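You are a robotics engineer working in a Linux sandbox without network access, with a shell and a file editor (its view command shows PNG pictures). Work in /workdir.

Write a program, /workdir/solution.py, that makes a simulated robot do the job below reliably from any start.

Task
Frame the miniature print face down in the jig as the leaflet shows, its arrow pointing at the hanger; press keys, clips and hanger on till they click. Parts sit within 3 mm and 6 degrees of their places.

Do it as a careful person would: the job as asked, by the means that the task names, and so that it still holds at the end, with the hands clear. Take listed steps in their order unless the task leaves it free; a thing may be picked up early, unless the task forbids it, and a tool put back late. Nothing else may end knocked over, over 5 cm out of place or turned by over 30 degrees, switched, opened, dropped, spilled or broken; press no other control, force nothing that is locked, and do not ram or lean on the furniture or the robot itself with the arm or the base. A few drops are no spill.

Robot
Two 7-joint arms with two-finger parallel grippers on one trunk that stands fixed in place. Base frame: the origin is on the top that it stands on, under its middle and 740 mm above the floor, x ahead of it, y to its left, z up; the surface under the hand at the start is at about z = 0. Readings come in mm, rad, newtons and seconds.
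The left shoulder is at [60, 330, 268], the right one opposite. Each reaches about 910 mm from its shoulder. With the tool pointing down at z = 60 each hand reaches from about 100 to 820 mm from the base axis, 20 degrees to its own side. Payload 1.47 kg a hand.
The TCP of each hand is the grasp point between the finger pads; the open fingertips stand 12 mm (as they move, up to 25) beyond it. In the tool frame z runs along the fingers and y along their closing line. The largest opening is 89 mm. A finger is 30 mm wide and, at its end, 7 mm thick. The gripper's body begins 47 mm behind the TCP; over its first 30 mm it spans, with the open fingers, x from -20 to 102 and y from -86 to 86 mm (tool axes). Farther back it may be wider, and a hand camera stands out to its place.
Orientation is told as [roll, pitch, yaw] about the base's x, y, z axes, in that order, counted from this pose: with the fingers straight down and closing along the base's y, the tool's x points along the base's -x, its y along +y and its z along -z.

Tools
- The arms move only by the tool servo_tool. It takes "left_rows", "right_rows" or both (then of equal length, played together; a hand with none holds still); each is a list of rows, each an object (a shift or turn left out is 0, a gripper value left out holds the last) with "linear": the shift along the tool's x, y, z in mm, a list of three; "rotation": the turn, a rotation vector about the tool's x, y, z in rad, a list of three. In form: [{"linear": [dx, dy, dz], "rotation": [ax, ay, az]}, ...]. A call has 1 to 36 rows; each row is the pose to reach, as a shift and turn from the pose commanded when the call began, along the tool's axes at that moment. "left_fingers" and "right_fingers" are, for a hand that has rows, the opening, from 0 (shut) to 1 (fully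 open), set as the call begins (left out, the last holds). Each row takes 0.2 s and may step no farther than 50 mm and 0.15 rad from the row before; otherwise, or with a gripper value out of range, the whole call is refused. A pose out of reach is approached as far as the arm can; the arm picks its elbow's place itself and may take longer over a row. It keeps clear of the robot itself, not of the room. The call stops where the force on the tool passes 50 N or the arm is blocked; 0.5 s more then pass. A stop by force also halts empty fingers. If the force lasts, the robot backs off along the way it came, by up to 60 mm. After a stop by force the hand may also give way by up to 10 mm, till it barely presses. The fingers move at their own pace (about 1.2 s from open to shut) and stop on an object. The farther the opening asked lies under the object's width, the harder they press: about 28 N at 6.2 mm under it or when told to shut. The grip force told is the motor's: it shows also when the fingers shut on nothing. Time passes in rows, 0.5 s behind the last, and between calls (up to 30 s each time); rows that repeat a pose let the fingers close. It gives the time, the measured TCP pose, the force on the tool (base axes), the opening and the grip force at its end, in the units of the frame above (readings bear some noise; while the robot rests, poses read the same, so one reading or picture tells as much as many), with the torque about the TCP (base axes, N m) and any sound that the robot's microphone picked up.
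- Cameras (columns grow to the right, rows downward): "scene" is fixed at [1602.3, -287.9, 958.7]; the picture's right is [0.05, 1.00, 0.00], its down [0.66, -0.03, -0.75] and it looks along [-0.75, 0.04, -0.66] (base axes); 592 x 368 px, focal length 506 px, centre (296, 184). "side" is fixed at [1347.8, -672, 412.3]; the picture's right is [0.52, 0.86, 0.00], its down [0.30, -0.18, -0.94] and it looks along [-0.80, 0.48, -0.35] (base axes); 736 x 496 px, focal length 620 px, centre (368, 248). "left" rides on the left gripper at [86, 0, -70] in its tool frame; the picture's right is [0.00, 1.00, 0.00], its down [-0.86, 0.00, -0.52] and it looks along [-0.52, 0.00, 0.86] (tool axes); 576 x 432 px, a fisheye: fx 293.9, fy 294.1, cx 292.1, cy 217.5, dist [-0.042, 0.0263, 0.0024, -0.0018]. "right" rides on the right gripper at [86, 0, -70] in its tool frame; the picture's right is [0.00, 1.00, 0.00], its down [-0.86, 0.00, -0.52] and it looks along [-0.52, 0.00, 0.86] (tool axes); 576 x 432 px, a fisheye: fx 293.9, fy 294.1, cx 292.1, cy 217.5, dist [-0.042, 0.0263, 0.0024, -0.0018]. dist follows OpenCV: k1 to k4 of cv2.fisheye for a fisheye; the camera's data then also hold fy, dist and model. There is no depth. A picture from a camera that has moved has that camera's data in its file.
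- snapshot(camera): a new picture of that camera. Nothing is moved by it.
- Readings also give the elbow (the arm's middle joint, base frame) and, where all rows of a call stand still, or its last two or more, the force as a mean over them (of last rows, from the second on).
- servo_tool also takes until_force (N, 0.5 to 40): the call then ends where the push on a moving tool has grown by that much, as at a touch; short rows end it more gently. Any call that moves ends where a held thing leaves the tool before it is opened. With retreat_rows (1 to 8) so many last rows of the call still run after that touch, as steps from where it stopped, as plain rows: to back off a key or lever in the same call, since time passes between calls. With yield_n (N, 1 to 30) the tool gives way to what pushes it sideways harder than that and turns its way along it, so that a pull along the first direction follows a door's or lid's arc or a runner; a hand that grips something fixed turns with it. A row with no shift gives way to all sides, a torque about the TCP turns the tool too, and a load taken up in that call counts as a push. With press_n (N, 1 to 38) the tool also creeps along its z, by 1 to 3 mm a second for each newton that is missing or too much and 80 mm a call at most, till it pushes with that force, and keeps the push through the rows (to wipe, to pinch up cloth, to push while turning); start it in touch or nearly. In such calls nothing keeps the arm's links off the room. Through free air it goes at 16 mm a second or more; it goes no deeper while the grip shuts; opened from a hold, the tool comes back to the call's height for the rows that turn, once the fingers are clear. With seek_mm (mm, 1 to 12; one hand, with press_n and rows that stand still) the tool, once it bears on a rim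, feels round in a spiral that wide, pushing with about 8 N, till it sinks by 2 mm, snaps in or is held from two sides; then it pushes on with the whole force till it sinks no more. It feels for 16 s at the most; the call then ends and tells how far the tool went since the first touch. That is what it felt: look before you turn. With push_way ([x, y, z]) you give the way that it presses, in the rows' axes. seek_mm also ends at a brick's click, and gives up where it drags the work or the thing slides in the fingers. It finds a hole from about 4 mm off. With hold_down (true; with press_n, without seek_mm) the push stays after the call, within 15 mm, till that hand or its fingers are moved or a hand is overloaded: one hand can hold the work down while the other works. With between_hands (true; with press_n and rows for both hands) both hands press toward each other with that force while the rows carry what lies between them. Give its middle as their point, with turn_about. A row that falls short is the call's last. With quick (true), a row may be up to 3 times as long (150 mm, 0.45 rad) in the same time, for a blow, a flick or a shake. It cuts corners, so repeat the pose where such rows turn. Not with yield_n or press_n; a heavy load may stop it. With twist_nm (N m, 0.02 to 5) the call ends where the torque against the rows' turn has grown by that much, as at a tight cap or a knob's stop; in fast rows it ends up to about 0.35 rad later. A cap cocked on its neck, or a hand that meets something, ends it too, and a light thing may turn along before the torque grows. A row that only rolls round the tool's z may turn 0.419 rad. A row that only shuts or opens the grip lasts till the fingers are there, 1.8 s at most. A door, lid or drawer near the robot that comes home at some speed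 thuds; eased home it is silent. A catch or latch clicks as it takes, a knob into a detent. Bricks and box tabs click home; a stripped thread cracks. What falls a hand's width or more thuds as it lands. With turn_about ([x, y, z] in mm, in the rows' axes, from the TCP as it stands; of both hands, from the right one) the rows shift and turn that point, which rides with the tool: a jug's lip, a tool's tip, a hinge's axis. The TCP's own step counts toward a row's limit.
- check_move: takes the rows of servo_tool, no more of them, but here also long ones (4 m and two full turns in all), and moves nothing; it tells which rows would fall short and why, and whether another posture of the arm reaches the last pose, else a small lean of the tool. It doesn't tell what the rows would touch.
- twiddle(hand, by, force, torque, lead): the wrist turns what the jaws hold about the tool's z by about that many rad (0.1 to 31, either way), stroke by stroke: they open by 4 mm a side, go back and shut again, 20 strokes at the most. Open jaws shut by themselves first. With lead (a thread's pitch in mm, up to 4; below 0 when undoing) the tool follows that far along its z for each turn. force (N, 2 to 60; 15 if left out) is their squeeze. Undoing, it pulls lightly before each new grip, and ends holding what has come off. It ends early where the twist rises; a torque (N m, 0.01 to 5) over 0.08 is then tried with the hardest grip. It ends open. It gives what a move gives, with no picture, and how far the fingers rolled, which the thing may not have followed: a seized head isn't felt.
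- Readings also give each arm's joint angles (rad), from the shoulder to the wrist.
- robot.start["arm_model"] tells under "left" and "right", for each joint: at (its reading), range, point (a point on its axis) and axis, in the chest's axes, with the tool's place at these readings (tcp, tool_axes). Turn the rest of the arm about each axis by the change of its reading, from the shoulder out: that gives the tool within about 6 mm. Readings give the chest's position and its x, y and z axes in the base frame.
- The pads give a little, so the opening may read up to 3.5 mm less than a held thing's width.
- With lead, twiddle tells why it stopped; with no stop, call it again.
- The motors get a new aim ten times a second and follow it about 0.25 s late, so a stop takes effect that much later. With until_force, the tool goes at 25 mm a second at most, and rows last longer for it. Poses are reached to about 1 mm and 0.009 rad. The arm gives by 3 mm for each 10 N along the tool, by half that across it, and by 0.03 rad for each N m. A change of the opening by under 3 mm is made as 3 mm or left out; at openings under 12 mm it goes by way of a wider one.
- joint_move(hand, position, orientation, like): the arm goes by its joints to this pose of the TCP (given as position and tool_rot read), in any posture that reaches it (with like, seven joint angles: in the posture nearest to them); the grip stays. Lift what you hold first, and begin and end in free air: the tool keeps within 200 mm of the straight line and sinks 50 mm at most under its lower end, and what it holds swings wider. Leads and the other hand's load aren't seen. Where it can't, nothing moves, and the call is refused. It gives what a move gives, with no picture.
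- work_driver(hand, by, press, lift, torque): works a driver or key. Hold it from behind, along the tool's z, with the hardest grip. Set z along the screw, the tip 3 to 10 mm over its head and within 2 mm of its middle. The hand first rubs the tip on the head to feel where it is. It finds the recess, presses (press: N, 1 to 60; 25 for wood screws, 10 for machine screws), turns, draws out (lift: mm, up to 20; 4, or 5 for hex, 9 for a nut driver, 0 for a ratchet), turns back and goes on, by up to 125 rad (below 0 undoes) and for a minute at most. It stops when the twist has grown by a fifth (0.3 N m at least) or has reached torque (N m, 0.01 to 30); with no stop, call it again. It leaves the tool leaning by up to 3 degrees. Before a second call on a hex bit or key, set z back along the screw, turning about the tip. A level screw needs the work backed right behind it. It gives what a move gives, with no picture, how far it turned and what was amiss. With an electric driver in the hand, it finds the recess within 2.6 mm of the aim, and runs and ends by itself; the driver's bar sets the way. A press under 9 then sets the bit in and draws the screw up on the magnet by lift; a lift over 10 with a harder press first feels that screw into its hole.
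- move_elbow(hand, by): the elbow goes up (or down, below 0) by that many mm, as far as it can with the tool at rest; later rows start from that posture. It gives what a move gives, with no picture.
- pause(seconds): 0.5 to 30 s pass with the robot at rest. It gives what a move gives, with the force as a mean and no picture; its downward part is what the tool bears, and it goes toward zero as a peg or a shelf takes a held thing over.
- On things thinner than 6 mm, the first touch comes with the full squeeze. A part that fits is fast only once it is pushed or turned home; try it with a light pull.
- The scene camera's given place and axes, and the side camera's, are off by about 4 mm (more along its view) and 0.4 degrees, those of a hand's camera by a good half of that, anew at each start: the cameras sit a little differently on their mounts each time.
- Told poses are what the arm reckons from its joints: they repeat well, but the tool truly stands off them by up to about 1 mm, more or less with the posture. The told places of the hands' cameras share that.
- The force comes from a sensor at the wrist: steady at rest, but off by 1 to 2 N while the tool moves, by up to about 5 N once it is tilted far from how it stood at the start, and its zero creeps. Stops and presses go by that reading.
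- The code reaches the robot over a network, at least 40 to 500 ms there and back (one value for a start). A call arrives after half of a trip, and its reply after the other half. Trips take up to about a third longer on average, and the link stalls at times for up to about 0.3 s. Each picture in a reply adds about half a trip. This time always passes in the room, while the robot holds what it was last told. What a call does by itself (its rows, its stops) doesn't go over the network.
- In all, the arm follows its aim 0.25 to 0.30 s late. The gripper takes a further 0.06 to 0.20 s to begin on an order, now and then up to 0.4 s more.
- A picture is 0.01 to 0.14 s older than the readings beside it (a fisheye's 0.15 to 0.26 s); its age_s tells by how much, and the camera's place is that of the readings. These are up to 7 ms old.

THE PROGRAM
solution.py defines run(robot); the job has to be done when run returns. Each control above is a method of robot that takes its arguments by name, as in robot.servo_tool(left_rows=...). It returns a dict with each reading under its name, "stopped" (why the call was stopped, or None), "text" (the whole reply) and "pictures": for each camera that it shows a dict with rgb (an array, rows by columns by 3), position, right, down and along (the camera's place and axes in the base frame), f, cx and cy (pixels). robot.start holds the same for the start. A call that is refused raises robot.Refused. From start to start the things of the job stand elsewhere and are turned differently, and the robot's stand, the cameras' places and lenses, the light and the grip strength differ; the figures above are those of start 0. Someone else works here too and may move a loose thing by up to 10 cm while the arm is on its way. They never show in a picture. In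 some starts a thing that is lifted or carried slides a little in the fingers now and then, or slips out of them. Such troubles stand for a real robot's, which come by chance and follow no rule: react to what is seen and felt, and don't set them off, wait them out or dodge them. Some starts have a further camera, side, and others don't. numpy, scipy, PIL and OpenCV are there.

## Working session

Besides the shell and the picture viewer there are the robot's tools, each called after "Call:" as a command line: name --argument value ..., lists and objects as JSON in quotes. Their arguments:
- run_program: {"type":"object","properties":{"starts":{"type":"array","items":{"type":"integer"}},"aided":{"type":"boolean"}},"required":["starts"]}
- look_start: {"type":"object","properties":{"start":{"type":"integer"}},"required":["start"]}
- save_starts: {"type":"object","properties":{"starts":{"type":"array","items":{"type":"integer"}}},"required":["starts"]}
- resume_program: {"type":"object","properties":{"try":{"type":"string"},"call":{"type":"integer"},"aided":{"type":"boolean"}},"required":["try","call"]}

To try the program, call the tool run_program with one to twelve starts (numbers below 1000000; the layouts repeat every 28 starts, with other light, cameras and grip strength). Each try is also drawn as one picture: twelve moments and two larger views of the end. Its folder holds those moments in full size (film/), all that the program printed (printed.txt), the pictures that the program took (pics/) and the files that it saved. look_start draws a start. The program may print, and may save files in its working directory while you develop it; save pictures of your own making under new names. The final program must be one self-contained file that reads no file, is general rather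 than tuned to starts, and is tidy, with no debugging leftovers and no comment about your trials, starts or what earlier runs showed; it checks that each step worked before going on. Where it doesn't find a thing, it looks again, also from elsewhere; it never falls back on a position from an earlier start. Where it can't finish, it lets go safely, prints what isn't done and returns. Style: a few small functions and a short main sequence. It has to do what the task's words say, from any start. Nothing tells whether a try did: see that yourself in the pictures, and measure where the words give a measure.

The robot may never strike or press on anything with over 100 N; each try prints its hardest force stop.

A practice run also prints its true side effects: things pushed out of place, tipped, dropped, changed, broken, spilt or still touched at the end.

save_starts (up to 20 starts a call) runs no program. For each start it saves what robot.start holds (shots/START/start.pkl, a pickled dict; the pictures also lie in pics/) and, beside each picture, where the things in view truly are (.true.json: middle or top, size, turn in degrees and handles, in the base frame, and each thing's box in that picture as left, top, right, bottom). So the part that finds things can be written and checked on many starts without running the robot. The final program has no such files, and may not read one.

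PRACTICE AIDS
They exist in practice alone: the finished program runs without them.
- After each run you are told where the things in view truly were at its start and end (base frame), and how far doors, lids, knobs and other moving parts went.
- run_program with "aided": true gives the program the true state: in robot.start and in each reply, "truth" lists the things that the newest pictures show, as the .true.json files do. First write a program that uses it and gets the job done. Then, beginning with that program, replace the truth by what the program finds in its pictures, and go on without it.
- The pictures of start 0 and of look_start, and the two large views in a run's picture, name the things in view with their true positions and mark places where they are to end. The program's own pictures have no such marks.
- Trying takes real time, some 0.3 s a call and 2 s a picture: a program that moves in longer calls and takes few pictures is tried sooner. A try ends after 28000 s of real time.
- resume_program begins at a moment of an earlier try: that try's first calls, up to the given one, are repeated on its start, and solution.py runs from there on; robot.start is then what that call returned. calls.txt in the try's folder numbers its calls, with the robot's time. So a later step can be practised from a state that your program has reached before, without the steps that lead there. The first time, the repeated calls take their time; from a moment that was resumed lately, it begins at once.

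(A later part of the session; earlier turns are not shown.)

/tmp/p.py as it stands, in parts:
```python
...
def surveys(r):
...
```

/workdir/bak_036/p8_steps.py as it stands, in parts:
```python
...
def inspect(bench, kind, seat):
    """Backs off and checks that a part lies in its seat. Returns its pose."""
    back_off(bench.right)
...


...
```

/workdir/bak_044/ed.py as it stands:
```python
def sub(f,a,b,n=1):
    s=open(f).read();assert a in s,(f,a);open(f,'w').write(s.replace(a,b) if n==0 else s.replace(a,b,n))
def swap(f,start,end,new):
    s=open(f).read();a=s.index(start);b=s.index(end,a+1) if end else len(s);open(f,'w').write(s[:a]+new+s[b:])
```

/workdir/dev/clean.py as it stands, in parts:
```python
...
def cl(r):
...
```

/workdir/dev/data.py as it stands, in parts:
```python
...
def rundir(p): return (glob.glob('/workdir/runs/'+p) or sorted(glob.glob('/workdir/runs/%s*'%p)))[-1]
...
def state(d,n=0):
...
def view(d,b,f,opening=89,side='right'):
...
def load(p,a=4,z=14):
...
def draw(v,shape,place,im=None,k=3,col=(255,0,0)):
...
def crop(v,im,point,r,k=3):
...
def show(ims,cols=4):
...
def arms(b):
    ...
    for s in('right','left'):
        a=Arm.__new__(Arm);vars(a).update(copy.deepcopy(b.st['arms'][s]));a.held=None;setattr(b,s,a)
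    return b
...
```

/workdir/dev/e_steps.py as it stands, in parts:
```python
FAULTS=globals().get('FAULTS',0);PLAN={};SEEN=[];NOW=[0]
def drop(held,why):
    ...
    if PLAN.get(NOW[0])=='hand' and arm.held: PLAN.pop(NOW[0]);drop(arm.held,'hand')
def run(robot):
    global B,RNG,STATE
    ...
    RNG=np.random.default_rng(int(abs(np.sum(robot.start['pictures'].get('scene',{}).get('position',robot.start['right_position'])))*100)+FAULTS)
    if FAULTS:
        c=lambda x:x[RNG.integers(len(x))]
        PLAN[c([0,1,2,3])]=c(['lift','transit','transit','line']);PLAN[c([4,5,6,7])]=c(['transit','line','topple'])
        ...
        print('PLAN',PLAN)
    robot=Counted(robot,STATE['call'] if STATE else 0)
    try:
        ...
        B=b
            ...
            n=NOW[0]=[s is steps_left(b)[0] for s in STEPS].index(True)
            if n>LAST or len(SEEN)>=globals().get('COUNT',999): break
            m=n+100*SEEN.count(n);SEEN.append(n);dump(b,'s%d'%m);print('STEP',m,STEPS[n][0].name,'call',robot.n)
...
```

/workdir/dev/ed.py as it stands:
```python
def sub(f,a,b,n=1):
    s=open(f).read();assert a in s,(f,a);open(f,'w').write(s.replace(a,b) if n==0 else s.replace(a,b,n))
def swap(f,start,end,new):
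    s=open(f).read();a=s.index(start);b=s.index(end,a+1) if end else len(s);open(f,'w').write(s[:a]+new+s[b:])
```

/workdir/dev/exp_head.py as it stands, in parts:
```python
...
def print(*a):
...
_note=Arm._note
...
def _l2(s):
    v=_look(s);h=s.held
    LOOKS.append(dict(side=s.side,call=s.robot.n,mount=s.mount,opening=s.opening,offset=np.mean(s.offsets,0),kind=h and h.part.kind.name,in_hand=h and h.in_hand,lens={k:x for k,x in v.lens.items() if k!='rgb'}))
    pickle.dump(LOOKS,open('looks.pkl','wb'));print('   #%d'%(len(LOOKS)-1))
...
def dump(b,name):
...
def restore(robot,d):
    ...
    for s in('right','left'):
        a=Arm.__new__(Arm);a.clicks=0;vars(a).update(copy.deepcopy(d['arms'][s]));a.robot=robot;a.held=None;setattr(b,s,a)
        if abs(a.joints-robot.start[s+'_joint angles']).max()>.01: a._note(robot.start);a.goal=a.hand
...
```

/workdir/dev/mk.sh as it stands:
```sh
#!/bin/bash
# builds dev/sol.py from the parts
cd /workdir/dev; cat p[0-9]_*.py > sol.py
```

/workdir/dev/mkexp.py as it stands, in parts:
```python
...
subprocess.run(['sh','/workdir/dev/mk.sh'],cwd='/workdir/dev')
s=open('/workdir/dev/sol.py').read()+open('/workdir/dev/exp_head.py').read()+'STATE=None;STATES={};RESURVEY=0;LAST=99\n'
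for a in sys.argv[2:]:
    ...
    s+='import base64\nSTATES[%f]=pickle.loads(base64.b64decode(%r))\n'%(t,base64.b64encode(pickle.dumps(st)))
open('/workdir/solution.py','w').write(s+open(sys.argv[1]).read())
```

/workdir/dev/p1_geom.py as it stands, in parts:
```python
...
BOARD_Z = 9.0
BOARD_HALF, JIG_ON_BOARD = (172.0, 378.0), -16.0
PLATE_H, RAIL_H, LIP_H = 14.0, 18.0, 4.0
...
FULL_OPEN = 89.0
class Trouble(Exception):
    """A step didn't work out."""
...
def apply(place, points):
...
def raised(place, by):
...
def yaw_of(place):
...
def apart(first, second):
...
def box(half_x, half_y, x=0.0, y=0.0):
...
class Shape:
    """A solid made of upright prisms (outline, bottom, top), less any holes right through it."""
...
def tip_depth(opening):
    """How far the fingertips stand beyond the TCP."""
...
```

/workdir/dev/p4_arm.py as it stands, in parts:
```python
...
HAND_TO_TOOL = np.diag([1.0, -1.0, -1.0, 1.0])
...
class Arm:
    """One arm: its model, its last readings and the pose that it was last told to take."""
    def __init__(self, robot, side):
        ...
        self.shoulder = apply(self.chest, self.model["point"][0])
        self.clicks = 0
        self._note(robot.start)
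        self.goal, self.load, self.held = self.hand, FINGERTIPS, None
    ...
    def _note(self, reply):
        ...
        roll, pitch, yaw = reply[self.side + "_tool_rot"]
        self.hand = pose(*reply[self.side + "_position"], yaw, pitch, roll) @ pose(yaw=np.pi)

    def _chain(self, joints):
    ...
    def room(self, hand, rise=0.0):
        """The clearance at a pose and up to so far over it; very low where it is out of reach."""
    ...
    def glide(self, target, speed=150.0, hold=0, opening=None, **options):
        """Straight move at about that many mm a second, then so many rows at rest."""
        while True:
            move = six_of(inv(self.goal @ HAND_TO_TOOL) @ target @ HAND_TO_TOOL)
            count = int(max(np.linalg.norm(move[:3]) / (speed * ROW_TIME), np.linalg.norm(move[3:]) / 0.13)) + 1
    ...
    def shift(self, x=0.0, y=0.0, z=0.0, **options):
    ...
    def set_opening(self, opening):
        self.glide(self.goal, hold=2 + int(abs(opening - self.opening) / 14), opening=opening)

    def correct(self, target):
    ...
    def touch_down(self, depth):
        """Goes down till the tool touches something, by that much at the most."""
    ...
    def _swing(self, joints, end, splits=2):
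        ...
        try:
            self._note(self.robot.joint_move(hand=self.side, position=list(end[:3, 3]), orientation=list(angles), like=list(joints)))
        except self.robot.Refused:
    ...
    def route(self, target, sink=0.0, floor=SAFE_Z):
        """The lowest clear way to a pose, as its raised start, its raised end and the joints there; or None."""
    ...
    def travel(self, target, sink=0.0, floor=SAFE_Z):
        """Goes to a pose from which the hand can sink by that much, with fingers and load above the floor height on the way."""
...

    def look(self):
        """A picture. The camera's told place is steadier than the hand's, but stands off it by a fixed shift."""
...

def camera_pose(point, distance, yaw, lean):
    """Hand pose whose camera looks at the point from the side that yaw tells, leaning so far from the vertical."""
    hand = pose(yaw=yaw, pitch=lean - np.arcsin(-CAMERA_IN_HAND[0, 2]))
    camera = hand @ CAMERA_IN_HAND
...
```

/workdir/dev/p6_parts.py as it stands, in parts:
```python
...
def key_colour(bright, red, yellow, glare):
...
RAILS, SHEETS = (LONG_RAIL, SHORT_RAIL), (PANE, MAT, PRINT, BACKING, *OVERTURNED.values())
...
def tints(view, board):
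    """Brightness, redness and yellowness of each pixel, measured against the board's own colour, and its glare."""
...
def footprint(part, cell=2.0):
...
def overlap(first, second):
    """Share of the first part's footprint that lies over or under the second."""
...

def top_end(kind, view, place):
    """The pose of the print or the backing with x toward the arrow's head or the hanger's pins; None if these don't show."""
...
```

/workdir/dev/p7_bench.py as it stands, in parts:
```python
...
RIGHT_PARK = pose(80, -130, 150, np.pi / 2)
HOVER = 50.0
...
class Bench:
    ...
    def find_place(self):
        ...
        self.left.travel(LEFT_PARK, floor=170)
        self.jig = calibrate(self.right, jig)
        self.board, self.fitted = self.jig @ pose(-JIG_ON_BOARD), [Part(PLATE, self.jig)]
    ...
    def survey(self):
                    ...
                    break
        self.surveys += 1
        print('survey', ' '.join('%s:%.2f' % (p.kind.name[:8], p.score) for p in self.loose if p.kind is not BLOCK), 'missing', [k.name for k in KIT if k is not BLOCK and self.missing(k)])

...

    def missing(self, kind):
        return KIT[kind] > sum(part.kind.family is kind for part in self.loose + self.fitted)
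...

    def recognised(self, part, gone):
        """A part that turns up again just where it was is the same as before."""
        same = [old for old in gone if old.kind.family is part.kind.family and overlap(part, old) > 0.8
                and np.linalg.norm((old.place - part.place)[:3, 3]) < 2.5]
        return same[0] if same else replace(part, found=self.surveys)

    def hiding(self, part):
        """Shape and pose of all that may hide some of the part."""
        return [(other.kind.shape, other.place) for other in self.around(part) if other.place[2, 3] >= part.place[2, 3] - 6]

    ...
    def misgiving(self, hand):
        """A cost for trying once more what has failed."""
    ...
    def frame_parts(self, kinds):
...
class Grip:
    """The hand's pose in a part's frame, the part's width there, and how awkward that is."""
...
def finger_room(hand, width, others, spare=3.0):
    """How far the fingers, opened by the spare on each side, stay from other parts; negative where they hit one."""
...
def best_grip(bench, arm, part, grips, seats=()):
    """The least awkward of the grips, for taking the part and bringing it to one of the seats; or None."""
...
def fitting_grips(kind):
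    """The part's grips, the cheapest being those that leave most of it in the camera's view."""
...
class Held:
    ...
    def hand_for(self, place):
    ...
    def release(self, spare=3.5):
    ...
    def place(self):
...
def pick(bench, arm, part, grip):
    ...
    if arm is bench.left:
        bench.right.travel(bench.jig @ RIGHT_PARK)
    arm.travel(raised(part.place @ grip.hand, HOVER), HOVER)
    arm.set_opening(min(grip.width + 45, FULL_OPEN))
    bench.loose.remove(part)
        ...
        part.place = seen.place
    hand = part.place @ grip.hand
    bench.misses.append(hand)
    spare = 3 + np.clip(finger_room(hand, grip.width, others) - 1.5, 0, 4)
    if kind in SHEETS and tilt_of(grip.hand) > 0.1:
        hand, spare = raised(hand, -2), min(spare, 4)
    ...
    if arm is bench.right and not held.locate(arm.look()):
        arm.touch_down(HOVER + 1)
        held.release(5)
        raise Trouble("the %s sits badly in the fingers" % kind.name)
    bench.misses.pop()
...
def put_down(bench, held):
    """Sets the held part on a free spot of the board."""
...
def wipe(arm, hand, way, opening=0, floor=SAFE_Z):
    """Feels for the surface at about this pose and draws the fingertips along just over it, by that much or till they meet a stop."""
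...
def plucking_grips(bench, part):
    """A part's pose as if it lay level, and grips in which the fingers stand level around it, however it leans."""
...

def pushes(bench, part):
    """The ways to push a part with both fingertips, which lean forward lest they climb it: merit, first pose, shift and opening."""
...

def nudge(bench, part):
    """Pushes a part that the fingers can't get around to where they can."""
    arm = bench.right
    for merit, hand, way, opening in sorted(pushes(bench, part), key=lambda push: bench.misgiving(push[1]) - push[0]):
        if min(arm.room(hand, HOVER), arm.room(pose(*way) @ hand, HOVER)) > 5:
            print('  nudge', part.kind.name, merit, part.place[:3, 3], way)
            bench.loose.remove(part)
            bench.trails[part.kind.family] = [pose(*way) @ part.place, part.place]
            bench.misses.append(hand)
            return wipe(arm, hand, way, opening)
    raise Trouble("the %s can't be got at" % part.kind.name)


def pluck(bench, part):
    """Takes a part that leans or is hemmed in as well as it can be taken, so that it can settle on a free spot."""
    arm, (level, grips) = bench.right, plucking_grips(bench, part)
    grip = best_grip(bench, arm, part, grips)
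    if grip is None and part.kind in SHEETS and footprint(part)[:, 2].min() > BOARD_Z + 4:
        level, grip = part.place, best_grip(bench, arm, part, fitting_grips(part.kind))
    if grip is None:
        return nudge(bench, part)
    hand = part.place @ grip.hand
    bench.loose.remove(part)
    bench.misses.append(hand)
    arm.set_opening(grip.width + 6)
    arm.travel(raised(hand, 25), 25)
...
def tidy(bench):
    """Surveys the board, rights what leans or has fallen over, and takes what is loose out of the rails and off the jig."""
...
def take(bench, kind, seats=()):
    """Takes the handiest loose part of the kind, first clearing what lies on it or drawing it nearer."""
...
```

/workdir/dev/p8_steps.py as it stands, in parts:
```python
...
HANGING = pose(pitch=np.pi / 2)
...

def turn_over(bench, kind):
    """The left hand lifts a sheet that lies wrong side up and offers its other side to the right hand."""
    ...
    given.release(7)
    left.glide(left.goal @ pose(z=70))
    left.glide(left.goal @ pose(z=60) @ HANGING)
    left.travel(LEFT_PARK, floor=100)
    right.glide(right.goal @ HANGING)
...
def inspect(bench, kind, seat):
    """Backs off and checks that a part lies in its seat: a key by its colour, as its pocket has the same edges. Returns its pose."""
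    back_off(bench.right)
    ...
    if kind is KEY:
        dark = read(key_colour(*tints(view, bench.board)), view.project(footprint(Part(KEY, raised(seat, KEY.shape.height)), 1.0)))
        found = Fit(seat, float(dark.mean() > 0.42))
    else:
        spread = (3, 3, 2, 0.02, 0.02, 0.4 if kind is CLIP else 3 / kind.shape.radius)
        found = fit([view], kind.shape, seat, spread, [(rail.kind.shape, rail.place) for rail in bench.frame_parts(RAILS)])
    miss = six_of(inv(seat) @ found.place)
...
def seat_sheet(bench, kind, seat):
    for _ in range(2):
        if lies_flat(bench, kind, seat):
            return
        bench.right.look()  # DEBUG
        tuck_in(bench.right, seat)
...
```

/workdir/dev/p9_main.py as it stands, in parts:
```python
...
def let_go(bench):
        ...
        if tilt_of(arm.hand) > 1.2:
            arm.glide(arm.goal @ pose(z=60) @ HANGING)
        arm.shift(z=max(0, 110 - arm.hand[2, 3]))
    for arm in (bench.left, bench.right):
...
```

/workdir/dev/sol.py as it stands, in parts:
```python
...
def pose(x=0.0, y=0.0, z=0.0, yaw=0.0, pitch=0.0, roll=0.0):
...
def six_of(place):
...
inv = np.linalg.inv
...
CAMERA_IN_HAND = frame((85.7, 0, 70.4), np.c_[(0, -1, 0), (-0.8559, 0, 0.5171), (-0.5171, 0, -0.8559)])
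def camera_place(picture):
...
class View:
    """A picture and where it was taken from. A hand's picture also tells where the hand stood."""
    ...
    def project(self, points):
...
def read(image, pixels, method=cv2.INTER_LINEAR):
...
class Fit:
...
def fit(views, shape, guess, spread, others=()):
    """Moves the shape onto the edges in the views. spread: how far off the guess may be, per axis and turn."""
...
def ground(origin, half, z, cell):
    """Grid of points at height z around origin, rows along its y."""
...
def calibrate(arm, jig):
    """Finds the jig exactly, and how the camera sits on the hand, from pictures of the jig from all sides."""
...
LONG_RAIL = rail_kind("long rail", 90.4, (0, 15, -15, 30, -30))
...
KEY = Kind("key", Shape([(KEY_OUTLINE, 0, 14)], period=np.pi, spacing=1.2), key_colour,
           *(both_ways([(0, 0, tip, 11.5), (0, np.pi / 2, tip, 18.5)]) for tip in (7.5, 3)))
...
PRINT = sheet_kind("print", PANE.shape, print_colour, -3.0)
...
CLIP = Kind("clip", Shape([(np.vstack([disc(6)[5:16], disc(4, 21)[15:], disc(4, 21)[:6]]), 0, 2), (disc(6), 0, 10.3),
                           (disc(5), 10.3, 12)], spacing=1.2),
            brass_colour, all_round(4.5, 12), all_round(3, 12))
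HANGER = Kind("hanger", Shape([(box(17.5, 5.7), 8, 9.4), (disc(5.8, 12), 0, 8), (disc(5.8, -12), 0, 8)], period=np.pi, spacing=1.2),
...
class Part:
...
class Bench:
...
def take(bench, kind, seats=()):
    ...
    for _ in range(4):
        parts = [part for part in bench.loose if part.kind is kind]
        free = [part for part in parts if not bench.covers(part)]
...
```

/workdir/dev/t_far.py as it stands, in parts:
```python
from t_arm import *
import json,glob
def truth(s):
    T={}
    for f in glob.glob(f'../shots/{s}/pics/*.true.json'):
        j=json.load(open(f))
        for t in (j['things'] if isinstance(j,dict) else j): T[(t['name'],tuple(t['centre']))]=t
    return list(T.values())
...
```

```bash
cd /workdir/dev; cat > /tmp/q.py <<'E'
exec(open('/tmp/p.py').read().split('for r in')[0])
b,get,fs=cl(1010);sv=dict(surveys(1010))
b.fitted+=[Part(k,b.jig@s) for k,s in RAIL_SEATS[:1]+RAIL_SEATS[2:]]
V=lambda c:[get(j) for j in range(sv[c],sv[c]+10)]
rail=next(candidates(LONG_RAIL,V(608),b.board,b.fitted));print(six_of(rail.place)*S,rail.support)
seat=RAIL_SEATS[1][1]
for i in(0,3):
    link=inv(seat)@KEY_SEATS[i]
    for kind,place in((KEY,rail.place@link),(KEY_ON_ITS_HEAD,rail.place@link@pose(yaw=np.pi/2))):
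        b.loose=[rail];p=Part(kind,place)
        for c in(608,654,731):
            f=fit(best_views(V(c),p.place[:3,3],4),kind.shape,p.place,(3,3,.5,0,0,3/kind.shape.radius),b.hiding(p));print(i,kind.name,c,round(f.support,2),six_of(inv(place)@f.place)*S)
b.loose=[rail]
for c in (874,999):
    for x in list(candidates(KEY,V(c),b.board,b.fitted+b.loose))[:2]:
        print(c,round(x.score,2),round(x.support,2),x.place[:3,3],round(fit(best_views(V(c),x.place[:3,3],4),KEY_ON_ITS_HEAD.shape,x.place@pose(yaw=np.pi/2),(3,3,.5,0,0,.3)).support,2))
E
time python3 /tmp/q.py 2>&1 | grep -v jig
```

```text
[ 472.52  -78.77    9.     -0.     -0.   -157.54] 0.8667992
0 key 608 0.91 [ 0.98 -0.15  0.13 -0.    0.   -1.55]
0 key 654 0.91 [ 0.28 -0.31  0.02  0.    0.   -2.44]
0 key 731 0.2 [-0.09  0.87  0.06  0.   -0.   20.35]
0 fallen key 608 0.87 [-0.17 -1.07  0.14  0.    0.   -1.34]
0 fallen key 654 0.88 [-0.32 -0.34  0.01  0.   -0.   -2.62]
0 fallen key 731 0.2 [ 0.91  0.05  0.04 -0.   -0.   20.57]
3 key 608 0.84 [-0.04  0.04  0.32 -0.    0.   -0.41]
3 key 654 0.4 [ 0.26  0.25  0.07 -0.    0.    1.14]
3 key 731 0.25 [ 0.    3.95 -0.12 -0.    0.   -2.11]
3 fallen key 608 0.84 [ 0.05  0.1   0.3   0.    0.   -0.1 ]
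3 fallen key 654 0.39 [ 0.22 -0.34  0.09  0.    0.    1.1 ]
3 fallen key 731 0.23 [ 3.35  0.07 -0.04  0.    0.   -1.47]
874 0.58 0.96 [559.61 -51.75   9.  ] 0.84
874 0.29 0.96 [559.59 -51.74   9.  ] 0.84
999 0.47 0.91 [559.58 -52.29   9.  ] 0.89
999 0.31 0.92 [559.61 -52.3    9.  ] 0.89
real	0m24.551s
user	0m39.043s
sys	0m1.517s
```

```bash
cd /workdir/dev; python3 /workdir/dev/calls.py ../runs/045_start1009 800 1200 | head -12; cat > /tmp/r.py <<'E'
exec(open('/tmp/p.py').read().split('for r in')[0])
b,get,fs=cl(1009);sv=dict(surveys(1009));print(sv)
b.fitted+=[Part(k,b.jig@s) for k,s,_,_ in STEPS[:-1]]
k=sv[839];vs=[get(j) for j in range(k,k+10)]
x=next(candidates(HANGER,vs,b.board,b.fitted));print(x.score,six_of(inv(b.jig)@x.place)*S)
import sol
ev=[get(j) for j in range(k+10,k+13)];sol.views_of=lambda *a:ev
p=examine(None,x,b.board,b.around(x));print(p.kind.name,six_of(inv(b.jig)@p.place)*S)
pickle.dump((b.jig,p.kind.name,list(K.values()).index(p.kind) if p.kind in K.values() else -1,[p.kind is q for q in FALLEN[HANGER]],p.place),open('/tmp/h1009.pkl','wb'))
show([crop(v,draw(v,p.kind.shape,p.place,k=4),p.place[:3,3],240,4) for v in ev],3)
E
python3 /tmp/r.py
```

```text
1.4 801S:0.1 1.1 1.3 804S:0.2 1.6 2.1 1.9 1.5 0.9 2.3 811S:0.2 1.0 2.7 2.4 2.1 2.1 2.1 0.9 2.3 1.0 2.3 822S:0.2 823J:2.2 1.3 2.3 826S:0.2 1.8 1.9 2.1 2.0 831S:0.1 1.1 833J:1.8 1.0 0.9 1.3 3.7 1.3 
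[839: 13 views]
13.7 0.9 1.3 1.3 1.3 
[883: 10 views]
7.1 0.9 1.3 1.3 1.3 
[918: 10 views]
6.2 1.0 1.3 1.3 1.3 
[953: 10 views]
7.3 0.9 1.3 1.3 1.3 
[988: 10 views]
6.6 1.0 1.3 1.3 1.3 
[1023: 10 views]
/workdir/runs/037_start57/s0.pkl jig [ 528.9  -261.95    9.      0.      0.     44.98] mount [-2.17 -0.98  0.27 -0.   -0.06  0.01] [np.float32(0.96), np.float32(0.95), np.float32(0.93), np.float32(0.94)]
{22: 6, 393: 65, 440: 76, 601: 108, 660: 123, 839: 160, 883: 173, 918: 183, 953: 193, 988: 203, 1023: 213, 1058: 223}
0.11970662 [ 36.52  77.38  13.64  -0.     0.   126.25]
  examine 3 [ 500.05 -181.39   22.64] [ 9. 23.] hanger 0.78/0.84 [ 505.38 -186.22   21.2 ] tilt 0.76
hanger [ 36.89  70.2   12.2  -41.49 -19.89 -61.61]
```

View /tmp/a.png

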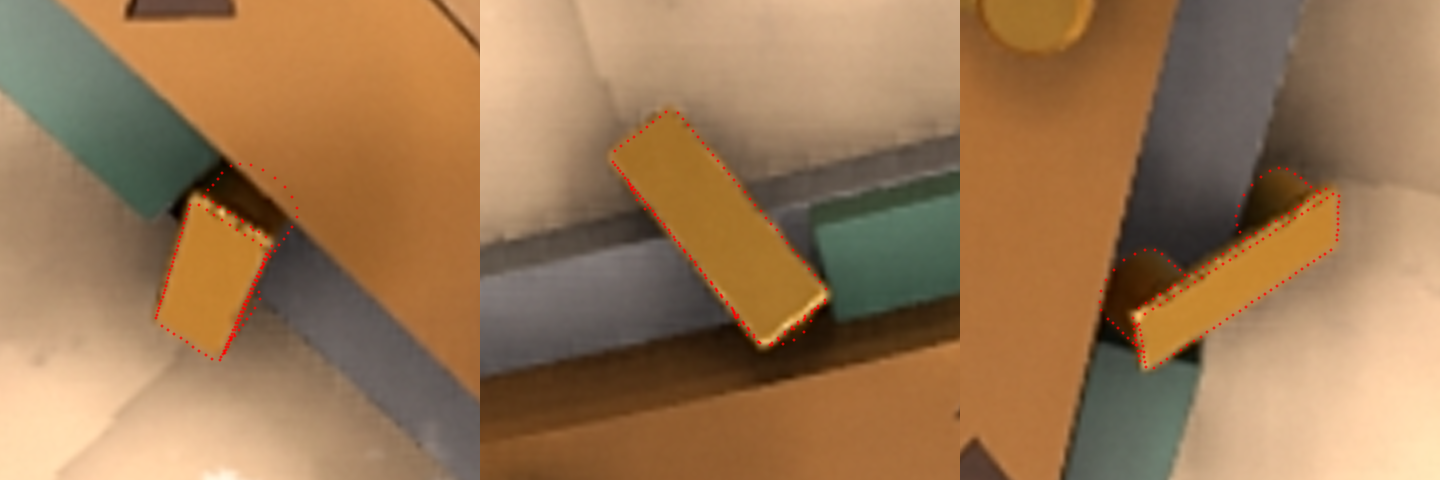

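```bash
cd /workdir/dev; grep -n -A3 "^def apart\|^def raised\|^def either_way\|^def tilt_of" p1_geom.py; cp -r /workdir/dev /workdir/bak_047; PYTHONPATH=. python3 - <<'E'
from ed import *
f='p4_arm.py'
sub(f,"        self.clicks = 0\n        self._note","        self.clicks, self.slope = 0, 0.0\n        self._note")
sub(f,"""        self.hand = pose(*reply[self.side + "_position"], yaw, pitch, roll) @ pose(yaw=np.pi)
""","""        told = pose(*reply[self.side + "_position"], yaw, pitch, roll) @ pose(yaw=np.pi)
        self.hand = raised(told, self._height_error(told))

    def _height_error(self, hand):
        \"\"\"How far the hand stands over its told pose: a joint that is a little off tells the more, the farther the arm reaches.\"\"\"
        return self.slope * apart(hand, pose(*self.shoulder))

    def _told(self, hand):
        return raised(hand, -self._height_error(hand))
""")
sub(f,"six_of(inv(self.goal @ HAND_TO_TOOL) @ target @ HAND_TO_TOOL)","six_of(inv(self._told(self.goal) @ HAND_TO_TOOL) @ self._told(target) @ HAND_TO_TOOL)")
sub(f,"""        self.glide(self.goal, hold=2 + int(abs(opening - self.opening) / 14), opening=opening)
""","""        for _ in range(2):
            if self.glide(self.goal, hold=2 + int(abs(opening - self.opening) / 14), opening=opening):
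                break
""")
sub(f,"""            self._note(self.robot.joint_move(hand=self.side, position=list(end[:3, 3]), orientation=list(angles), like=list(joints)))""",
"""            self._note(self.robot.joint_move(hand=self.side, position=list(self._told(end)[:3, 3]), orientation=list(angles), like=list(joints)))""")
swap(f,"    def look(self):","\n\ndef camera_pose","""    def gauge(self, spots):
        \"\"\"Touches the first of these bare spots that it has room for, to learn whether the told height is off.\"\"\"
        hands = (pose(*spot[:3, 3], yaw_of(self.goal) + turn) @ pose(z=tip_depth(0)) for spot in spots for turn in (0, 1, -1, 2, -2))
        hand = next((hand for hand in hands if self.room(hand, 50) > 15 and self.route(raised(hand, 16), 24)), None)
        if hand is None:
            return
        self.travel(raised(hand, 50), 58)
        self.glide(raised(hand, 30), opening=0, hold=7)
        self.glide(raised(hand, 14))
        self.touch_down(22)
        error = (hand - self.hand)[2, 3]
        print('  gauge', self.side, error, hand[:3, 3], self.stopped, self.force)
        if self.stopped and 1 < abs(error) < 7:
            self.slope += error / apart(hand, pose(*self.shoulder))
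            self.goal = raised(self.goal, error)
        self.glide(raised(hand, 50))
        self.set_opening(FULL_OPEN)

    def look(self):
        \"\"\"A picture. The camera's told place is steadier than the hand's, but stands off it by a fixed shift.\"\"\"
        picture = self.robot.snapshot(camera=self.side)["pictures"][self.side]
        self.offsets.append((camera_place(picture) @ inv(CAMERA_IN_HAND) - self._told(self.hand))[:3, 3])
        return View(picture, self.mount, self.opening, np.mean(self.offsets, 0) - (0, 0, self._height_error(self.hand)))
""")
f='p6_parts.py'
sub(f,"def top_end(","""def shows_key(views, seat, board):
    \"\"\"Whether a key lies in this pocket. Only its colour tells, as the pocket has the same edges.\"\"\"
    top = footprint(Part(KEY, raised(seat, KEY.shape.height)), 1.0)
    return np.median([read(key_colour(*tints(view, board)), view.project(top)).mean() for view in views] or [0]) > 0.42


def top_end(""")
f='p7_bench.py'
sub(f,"""        self.jig = calibrate(self.right, jig)""","""        self.right.gauge([raised(jig, PLATE_H)])
        self.jig = calibrate(self.right, jig)""")
sub(f,"""        self.surveys += 1
""","""        self.search_pockets(views)
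        self.surveys += 1
""")
sub(f,"""    def missing(self, kind):""","""    def search_pockets(self, views):
        \"\"\"A key that is nowhere else may have fallen into a pocket.\"\"\"
        for seat in self.jig @ KEY_SEATS if len(self.frame_parts(RAILS)) == len(RAIL_SEATS) else ():
            known = any(part.kind.family is KEY and apart(part.place, seat) < 12 for part in self.loose + self.fitted)
            if self.missing(KEY) and not known and shows_key(best_views(views, seat[:3, 3], 3), seat, self.board):
                print('  key in its pocket')
                self.fitted.append(Part(KEY, seat, found=self.surveys))

    def bare_spots(self, near):
        \"\"\"Places on the board that nothing lies on or close to, the nearest first.\"\"\"
        points = ground(self.board, np.subtract(BOARD_HALF, 25), BOARD_Z, 12.0).reshape(-1, 3)
        taken = cKDTree(np.vstack([footprint(part, 4.0)[:, :2] for part in self.loose + self.fitted + self.rests]))
        return sorted((pose(*point) for point in points[taken.query(points[:, :2])[0] > 28]), key=lambda spot: apart(spot, near))[:60]

    def missing(self, kind):""")
swap(f,"    def recognised(","    def hiding(","""    def recognised(self, part, gone):
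        \"\"\"A part that turns up again just where it was is the same as before, and a key that was pushed a little is still on its head.\"\"\"
        same = [old for old in gone if old.kind.family is part.kind.family and overlap(part, old) > 0.8
                and np.linalg.norm((old.place - part.place)[:3, 3]) < 2.5]
        if part.kind is KEY and any(old.kind is KEY_ON_ITS_HEAD and apart(old.place, part.place) < 30 for old in gone):
            part = replace(part, kind=KEY_ON_ITS_HEAD, place=part.place @ pose(yaw=np.pi / 2))
        return same[0] if same else replace(part, found=self.surveys)

""")
sub(f,"""        bench.right.travel(bench.jig @ RIGHT_PARK)
    arm.travel""","""        bench.right.travel(bench.jig @ RIGHT_PARK)
        arm.gauge(bench.bare_spots(part.place))
    arm.travel""")
sub(f,"""        arm.touch_down(HOVER + 1)
        held.release(5)
        raise""","""        if kind.family not in FALLEN:
            arm.touch_down(HOVER + 1)
            held.release(5)
        raise""")
sub(f,"def pushes(bench, part):","""def snatching_grips(part):
    \"\"\"Level grips around whichever piece of a small part stands out.\"\"\"
    points = apply(part.place, part.kind.shape.edges[:, :3])
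    low, high = points.min(0), points.max(0)
    for yaw, aside, tip in product(np.arange(32) * np.pi / 16, (0, 8, 14, 18, 22), np.arange(low[2] + 1, high[2] - 3.5, 2.0)):
        tips = pose(*(low + high)[:2] / 2, tip, yaw) @ pose(aside)
        local = apply(inv(tips), points)
        pinched, passed = (local[(abs(local[:, 0]) < half) & (local[:, 2] > over), 1] for half, over in ((13.5, 2), (17, -1)))
        if len(pinched) > 0.12 * len(points):
            width = np.ptp(passed) + 1
            hand = tips @ pose(0, (passed.min() + passed.max()) / 2, tip_depth(width))
            yield Grip(inv(part.place) @ hand, width, 0.5 * width + 25 * (1 - len(pinched) / len(points)))


def pushes(bench, part):""")
swap(f,"def nudge(bench, part):","    hand = part.place @ grip.hand\n    bench.loose.remove(part)\n    bench.misses.append(hand)\n    arm.set_opening(grip.width + 6)",'''def nudge(bench, part):
    """Pushes a part that the fingers can't get around to where they can. False if there is no way to push it."""
    arm = bench.right
    for merit, hand, way, opening in sorted(pushes(bench, part), key=lambda push: bench.misgiving(push[1]) - push[0]):
        if min(arm.room(hand, HOVER), arm.room(pose(*way) @ hand, HOVER)) > 5:
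            print('  nudge', part.kind.name, merit, part.place[:3, 3], way)
            bench.loose.remove(part)
            bench.trails[part.kind.family] = [pose(*way) @ part.place, part.place]
            bench.misses.append(hand)
            wipe(arm, hand, way, opening)
            return True
    return False


def pluck(bench, part):
    """Takes a part that leans or is hemmed in as well as it can be taken, so that it can settle on a free spot."""
    arm, (level, grips) = bench.right, plucking_grips(bench, part)
    grip = best_grip(bench, arm, part, grips)
    if grip is None and part.kind in SHEETS and footprint(part)[:, 2].min() > BOARD_Z + 4:
        level, grip = part.place, best_grip(bench, arm, part, fitting_grips(part.kind))
    if grip is None and part.kind.family in FALLEN and len(bench.misses) < 3:
        grip = best_grip(bench, arm, part, snatching_grips(part))
    if grip is None:
        return nudge(bench, part)
''')
f='p8_steps.py'
swap(f,"""        dark = read(key_colour""","    else:\n        spread = (3, 3, 2","""        found = Fit(seat, float(shows_key([view], seat, bench.board)))
""")
sub(f,"lies in its seat: a key by its colour, as its pocket has the same edges. Returns","lies in its seat. Returns")
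sub(f,"def turn_over(bench, kind):",'''def withdraw(arm, by):
    """Draws a level hand straight back, clear of the other hand, and only then lets it hang."""
    clear = arm.goal @ pose(z=by)
    if not any(arm.glide(clear, speed=60) for _ in range(3)):
        raise Trouble("the %s hand is caught" % arm.side)
    arm.glide(clear @ pose(z=60) @ HANGING)


def turn_over(bench, kind):''')
sub(f,"""    left.glide(left.goal @ pose(z=70))
    left.glide(left.goal @ pose(z=60) @ HANGING)
""","""    withdraw(left, 70)
""")
f='p9_main.py'
sub(f,"            arm.glide(arm.goal @ pose(z=60) @ HANGING)\n","            withdraw(arm, 70 * (arm is bench.left))\n")
f='exp_head.py'
sub(f,"offset=np.mean(s.offsets,0),kind","offset=np.mean(s.offsets,0)-(0,0,s._height_error(s.hand)),kind")
sub(f,"a.clicks=0;vars","a.clicks=0;a.slope=0.;vars")
sub('data.py',"a=Arm.__new__(Arm);vars","a=Arm.__new__(Arm);a.slope=0.;vars")
E
sh mk.sh; cat > /tmp/s.py <<'E'
exec(open('/tmp/p.py').read().split('for r in')[0])
b,get,fs=cl(1009);b.fitted+=[Part(k,b.jig@s) for k,s,_,_ in STEPS[:-1]];b.loose=[]
place=pickle.load(open('/tmp/h1009.pkl','rb'))[-1];p=Part(HANGER,place);b.loose=[p]
t=time.time();G=list(snatching_grips(p));print(len(G),time.time()-t)
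g=best_grip(b,b.right,p,G);print(time.time()-t)
h=p.place@g.hand;print(six_of(inv(b.jig)@h)*S,g.width,g.cost,'tip z',h[2,3]-tip_depth(g.width),finger_room(h,g.width,b.around(p)))
loc=apply(inv(h)@p.place,HANGER.shape.edges[:,:3]);loc[:,2]+=tip_depth(g.width);print(loc.min(0),loc.max(0))
k=dict(surveys(1009))[839];ev=[get(j) for j in range(k+10,k+13)]
F=Shape([(box(15,3.5,0,s*(g.width/2+3+3.5)),-tip_depth(g.width),-10) for s in(1,-1)],spacing=1)
show([crop(v,draw(v,F,h,k=4),p.place[:3,3],240,4) for v in ev],3)
E
python3 /tmp/s.py
```

```text
58:def raised(place, by):
59-    return pose(z=by) @ place
60-
61-
62:def either_way(place):
63-    return [place, place @ pose(yaw=np.pi)]
64-
65-
--
70:def tilt_of(place):
71-    return np.arccos(np.clip(place[2, 2], -1, 1))
72-
73-
74:def apart(first, second):
75-    return np.hypot(*(first[:2, 3] - second[:2, 3]))
76-
77-
/workdir/runs/037_start57/s0.pkl jig [ 528.9  -261.95    9.      0.      0.     44.98] mount [-2.17 -0.98  0.27 -0.   -0.06  0.01] [np.float32(0.96), np.float32(0.95), np.float32(0.93), np.float32(0.94)]
1275 0.14460444450378418
2.315885066986084
[33.38 96.03 27.6  -0.   -0.   90.03] 17.56578522397126 29.02625544384404 tip z 11.226733234399997 6
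[-38.06 -16.71  -1.  ] [-6.35  8.28 28.7 ]
```

View /tmp/a.png

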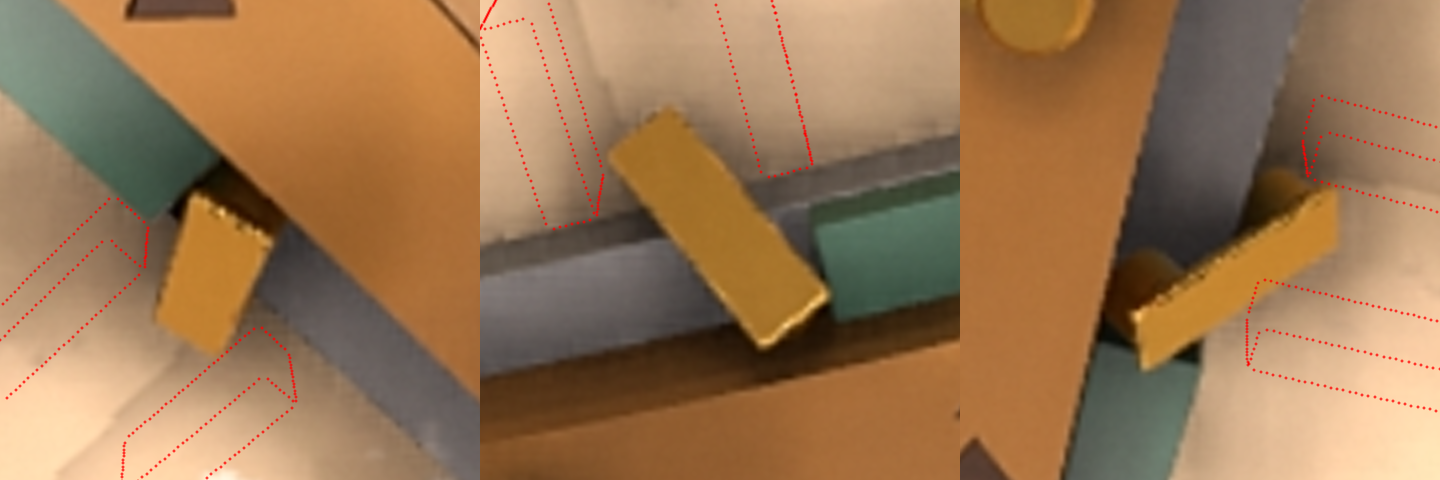

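```bash
cd /workdir/dev; PYTHONPATH=. python3 - <<'E'
from ed import *
f='p7_bench.py'
swap(f,"    if grip is None and part.kind.family in FALLEN and len","    hand = part.place @ grip.hand\n    bench.loose.remove(part)\n    bench.misses.append(hand)\n    arm.set_opening(grip.width + 6)",'''    if grip is None:
        grip = best_grip(bench, arm, part, snatching_grips(part) if part.kind.family in FALLEN else ())
        print('  snatch', grip and grip.cost, len(bench.misses))
        if (grip is None or len(bench.misses) % 2) and nudge(bench, part):
            return
    if grip is None:
        raise Trouble("the %s can't be got at" % part.kind.name)
''')
sub(f,'''so that it can settle on a free spot."""
    arm, (level''','''so that it can settle on a free spot.
    Where the fingers don't fit around it, snatching and pushing are tried in turn."""
    arm, (level''')
sub(f,"0.5 * width + 25 * (1 - len","0.5 * width + 40 * (1 - len")
E
sh mk.sh; python3 /tmp/s.py | tail -3
python3 -c "
import json;print(json.load(open('/workdir/runs/045_start1002/pics/000_scene.json'))['position'])"
python3 - <<'E'
s=open('/workdir/dev/e_steps.py').read()
a=s.index("    if FAULTS:\n");z=s.index("    robot=Counted")
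s=s[:a]+"""    import json
    FULL=np.allclose(robot.start['pictures']['scene']['position'],P1002,atol=.3)
    if not FULL:
        for k in RNG.permutation([4,5,6,7])[:RNG.integers(1,3)]: PLAN[int(k)]='topple'
    print('PLAN',PLAN,FULL)
"""+s[z:]
s=s.replace("            if n>LAST or","            if not FULL and n>7 and all(k.pressed or k.clicked for k in b.frame_parts([KEY])): cycles(b);break\n            if robot.n>CAP+250 and not FULL: break\n            if n>LAST or")
s=s.replace("def run(robot):",'''import inspect as _i
MINF=[0]
def cycles(b):
    n=0;kinds=[HANGER,CLIP,HANGER,CLIP,CLIP,HANGER,CLIP,HANGER];kinds=kinds[RNG.integers(2):]
    for kind in kinds:
        if b.robot.n>CAP: break
        n+=1;dump(b,'s%d'%(900+n));print('STEP',900+n,kind.name,'call',b.robot.n);MINF[0]=0;b.misses.clear();dropped=False
        for attempt in range(7):
            try:
                if attempt: let_go(b);tidy(b)
                held=take(b,kind)
                if dropped: print('RECOVERED',kind.name,attempt,b.robot.n);put_down(b,held);break
                for _ in range(30):
                    side=RNG.integers(4);o=RNG.uniform(-14,3);u=RNG.uniform(-1,1)
                    p=((106.7+o)*(1-2*side),74*u) if side<2 else (106*u,(74.1+o)*(5-2*side))
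                    h=held.hand_for(raised(b.jig@pose(*p,yaw=RNG.uniform(-3.14,3.14)),RNG.uniform(36,60)))
                    if b.right.room(h,50)>15: break
                b.right.travel(h);dropped=True;MINF[0]=b.surveys*(kind is CLIP);drop(held,'edge')
            except (Trouble,b.robot.Refused) as t:
                print('TROUBLE',t,b.robot.n)
                if b.robot.n>CAP+250: return
        else: print('FAILED',kind.name);return
def run(robot):''')
s=s.replace("    if FAULTS","    if FAULTS")
open('/workdir/dev/e_drop.py','w').write(s)
E
grep -n "FULL\|cycles" e_drop.py
```

```text
2.454408884048462
[33.38 96.03 27.6  -0.   -0.   90.03] 17.56578522397126 41.172273142959085 tip z 11.226733234399997 6
[-38.06 -16.71  -1.  ] [-6.35  8.28 28.7 ]
[1165.9, -330.8, 889.5]
34:def cycles(b):
59:    FULL=np.allclose(robot.start['pictures']['scene']['position'],P1002,atol=.3)
60:    if not FULL:
62:    print('PLAN',PLAN,FULL)
71:            if not FULL and n>7 and all(k.pressed or k.clicked for k in b.frame_parts([KEY])): cycles(b);break
72:            if robot.n>CAP+250 and not FULL: break
```

```bash
cd /workdir/dev; python3 mkexp.py e_drop.py "P1002=[1165.9,-330.8,889.5]" CAP=1000 && cd .. && python3 - <<'E'
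s=open('solution.py').read();a="parts = [part for part in bench.loose if part.kind is kind]";assert s.count(a)==1
open('solution.py','w').write(s.replace(a,a[:-1]+" and part.found >= MINF[0]]"))
E
python3 -m pyflakes solution.py 2>/dev/null | head; cd dev; cat > /tmp/g.py <<'E'
import sys;sys.path.insert(0,'/workdir/dev')
from data import *
import sol
# dry run of gauge on a fake robot
class Fake:
    Refused=Exception
for r in ('040_start58','040_start60','040_start62','036_start50','037_start53','037_start54'):
    b=arms(state(rundir(r),0));t=time.time()
    for arm,spots in((b.right,[raised(b.jig,PLATE_H)]),(b.left,b.bare_spots([p for p in b.loose if p.kind.family is PRINT][0].place))):
        hands=(pose(*spot[:3,3],yaw_of(arm.goal)+turn)@pose(z=tip_depth(0)) for spot in spots for turn in(0,1,-1,2,-2))
        h=next((h for h in hands if arm.room(h,50)>15 and arm.route(raised(h,16),24)),None)
        print(r,arm.side,len(spots),None if h is None else six_of(h)*S,[p.place[:2,3] for p in b.loose if p.kind.family is PRINT],round(time.time()-t,1))
    print((b.jig@KEY_SEATS).shape)
E
python3 /tmp/g.py
```

```text
040_start58 right 1 [ 530.51 -261.55   48.      0.      0.    -44.71] [array([ 368.29, -211.73])] 0.0
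040_start58 left 60 [ 372.23 -284.97   34.     -0.     -0.   -108.01] [array([ 368.29, -211.73])] 0.1
(4, 4, 4)
040_start60 right 1 [ 530.65 -260.85   48.      0.      0.    -44.95] [array([ 367.62, -211.43])] 0.0
040_start60 left 60 [ 304.32 -198.84   34.     -0.     -0.   -165.31] [array([ 367.62, -211.43])] 0.1
(4, 4, 4)
Traceback (most recent call last):
  File "/tmp/g.py", line 9, in <module>
    for arm,spots in((b.right,[raised(b.jig,PLATE_H)]),(b.left,b.bare_spots([p for p in b.loose if p.kind.family is PRINT][0].place))):
                                                                            ~~~~~~~~~~~~~~~~~~~~~~~~~~~~~~~~~~~~~~~~~~~~~~^^^
IndexError: list index out of range
```

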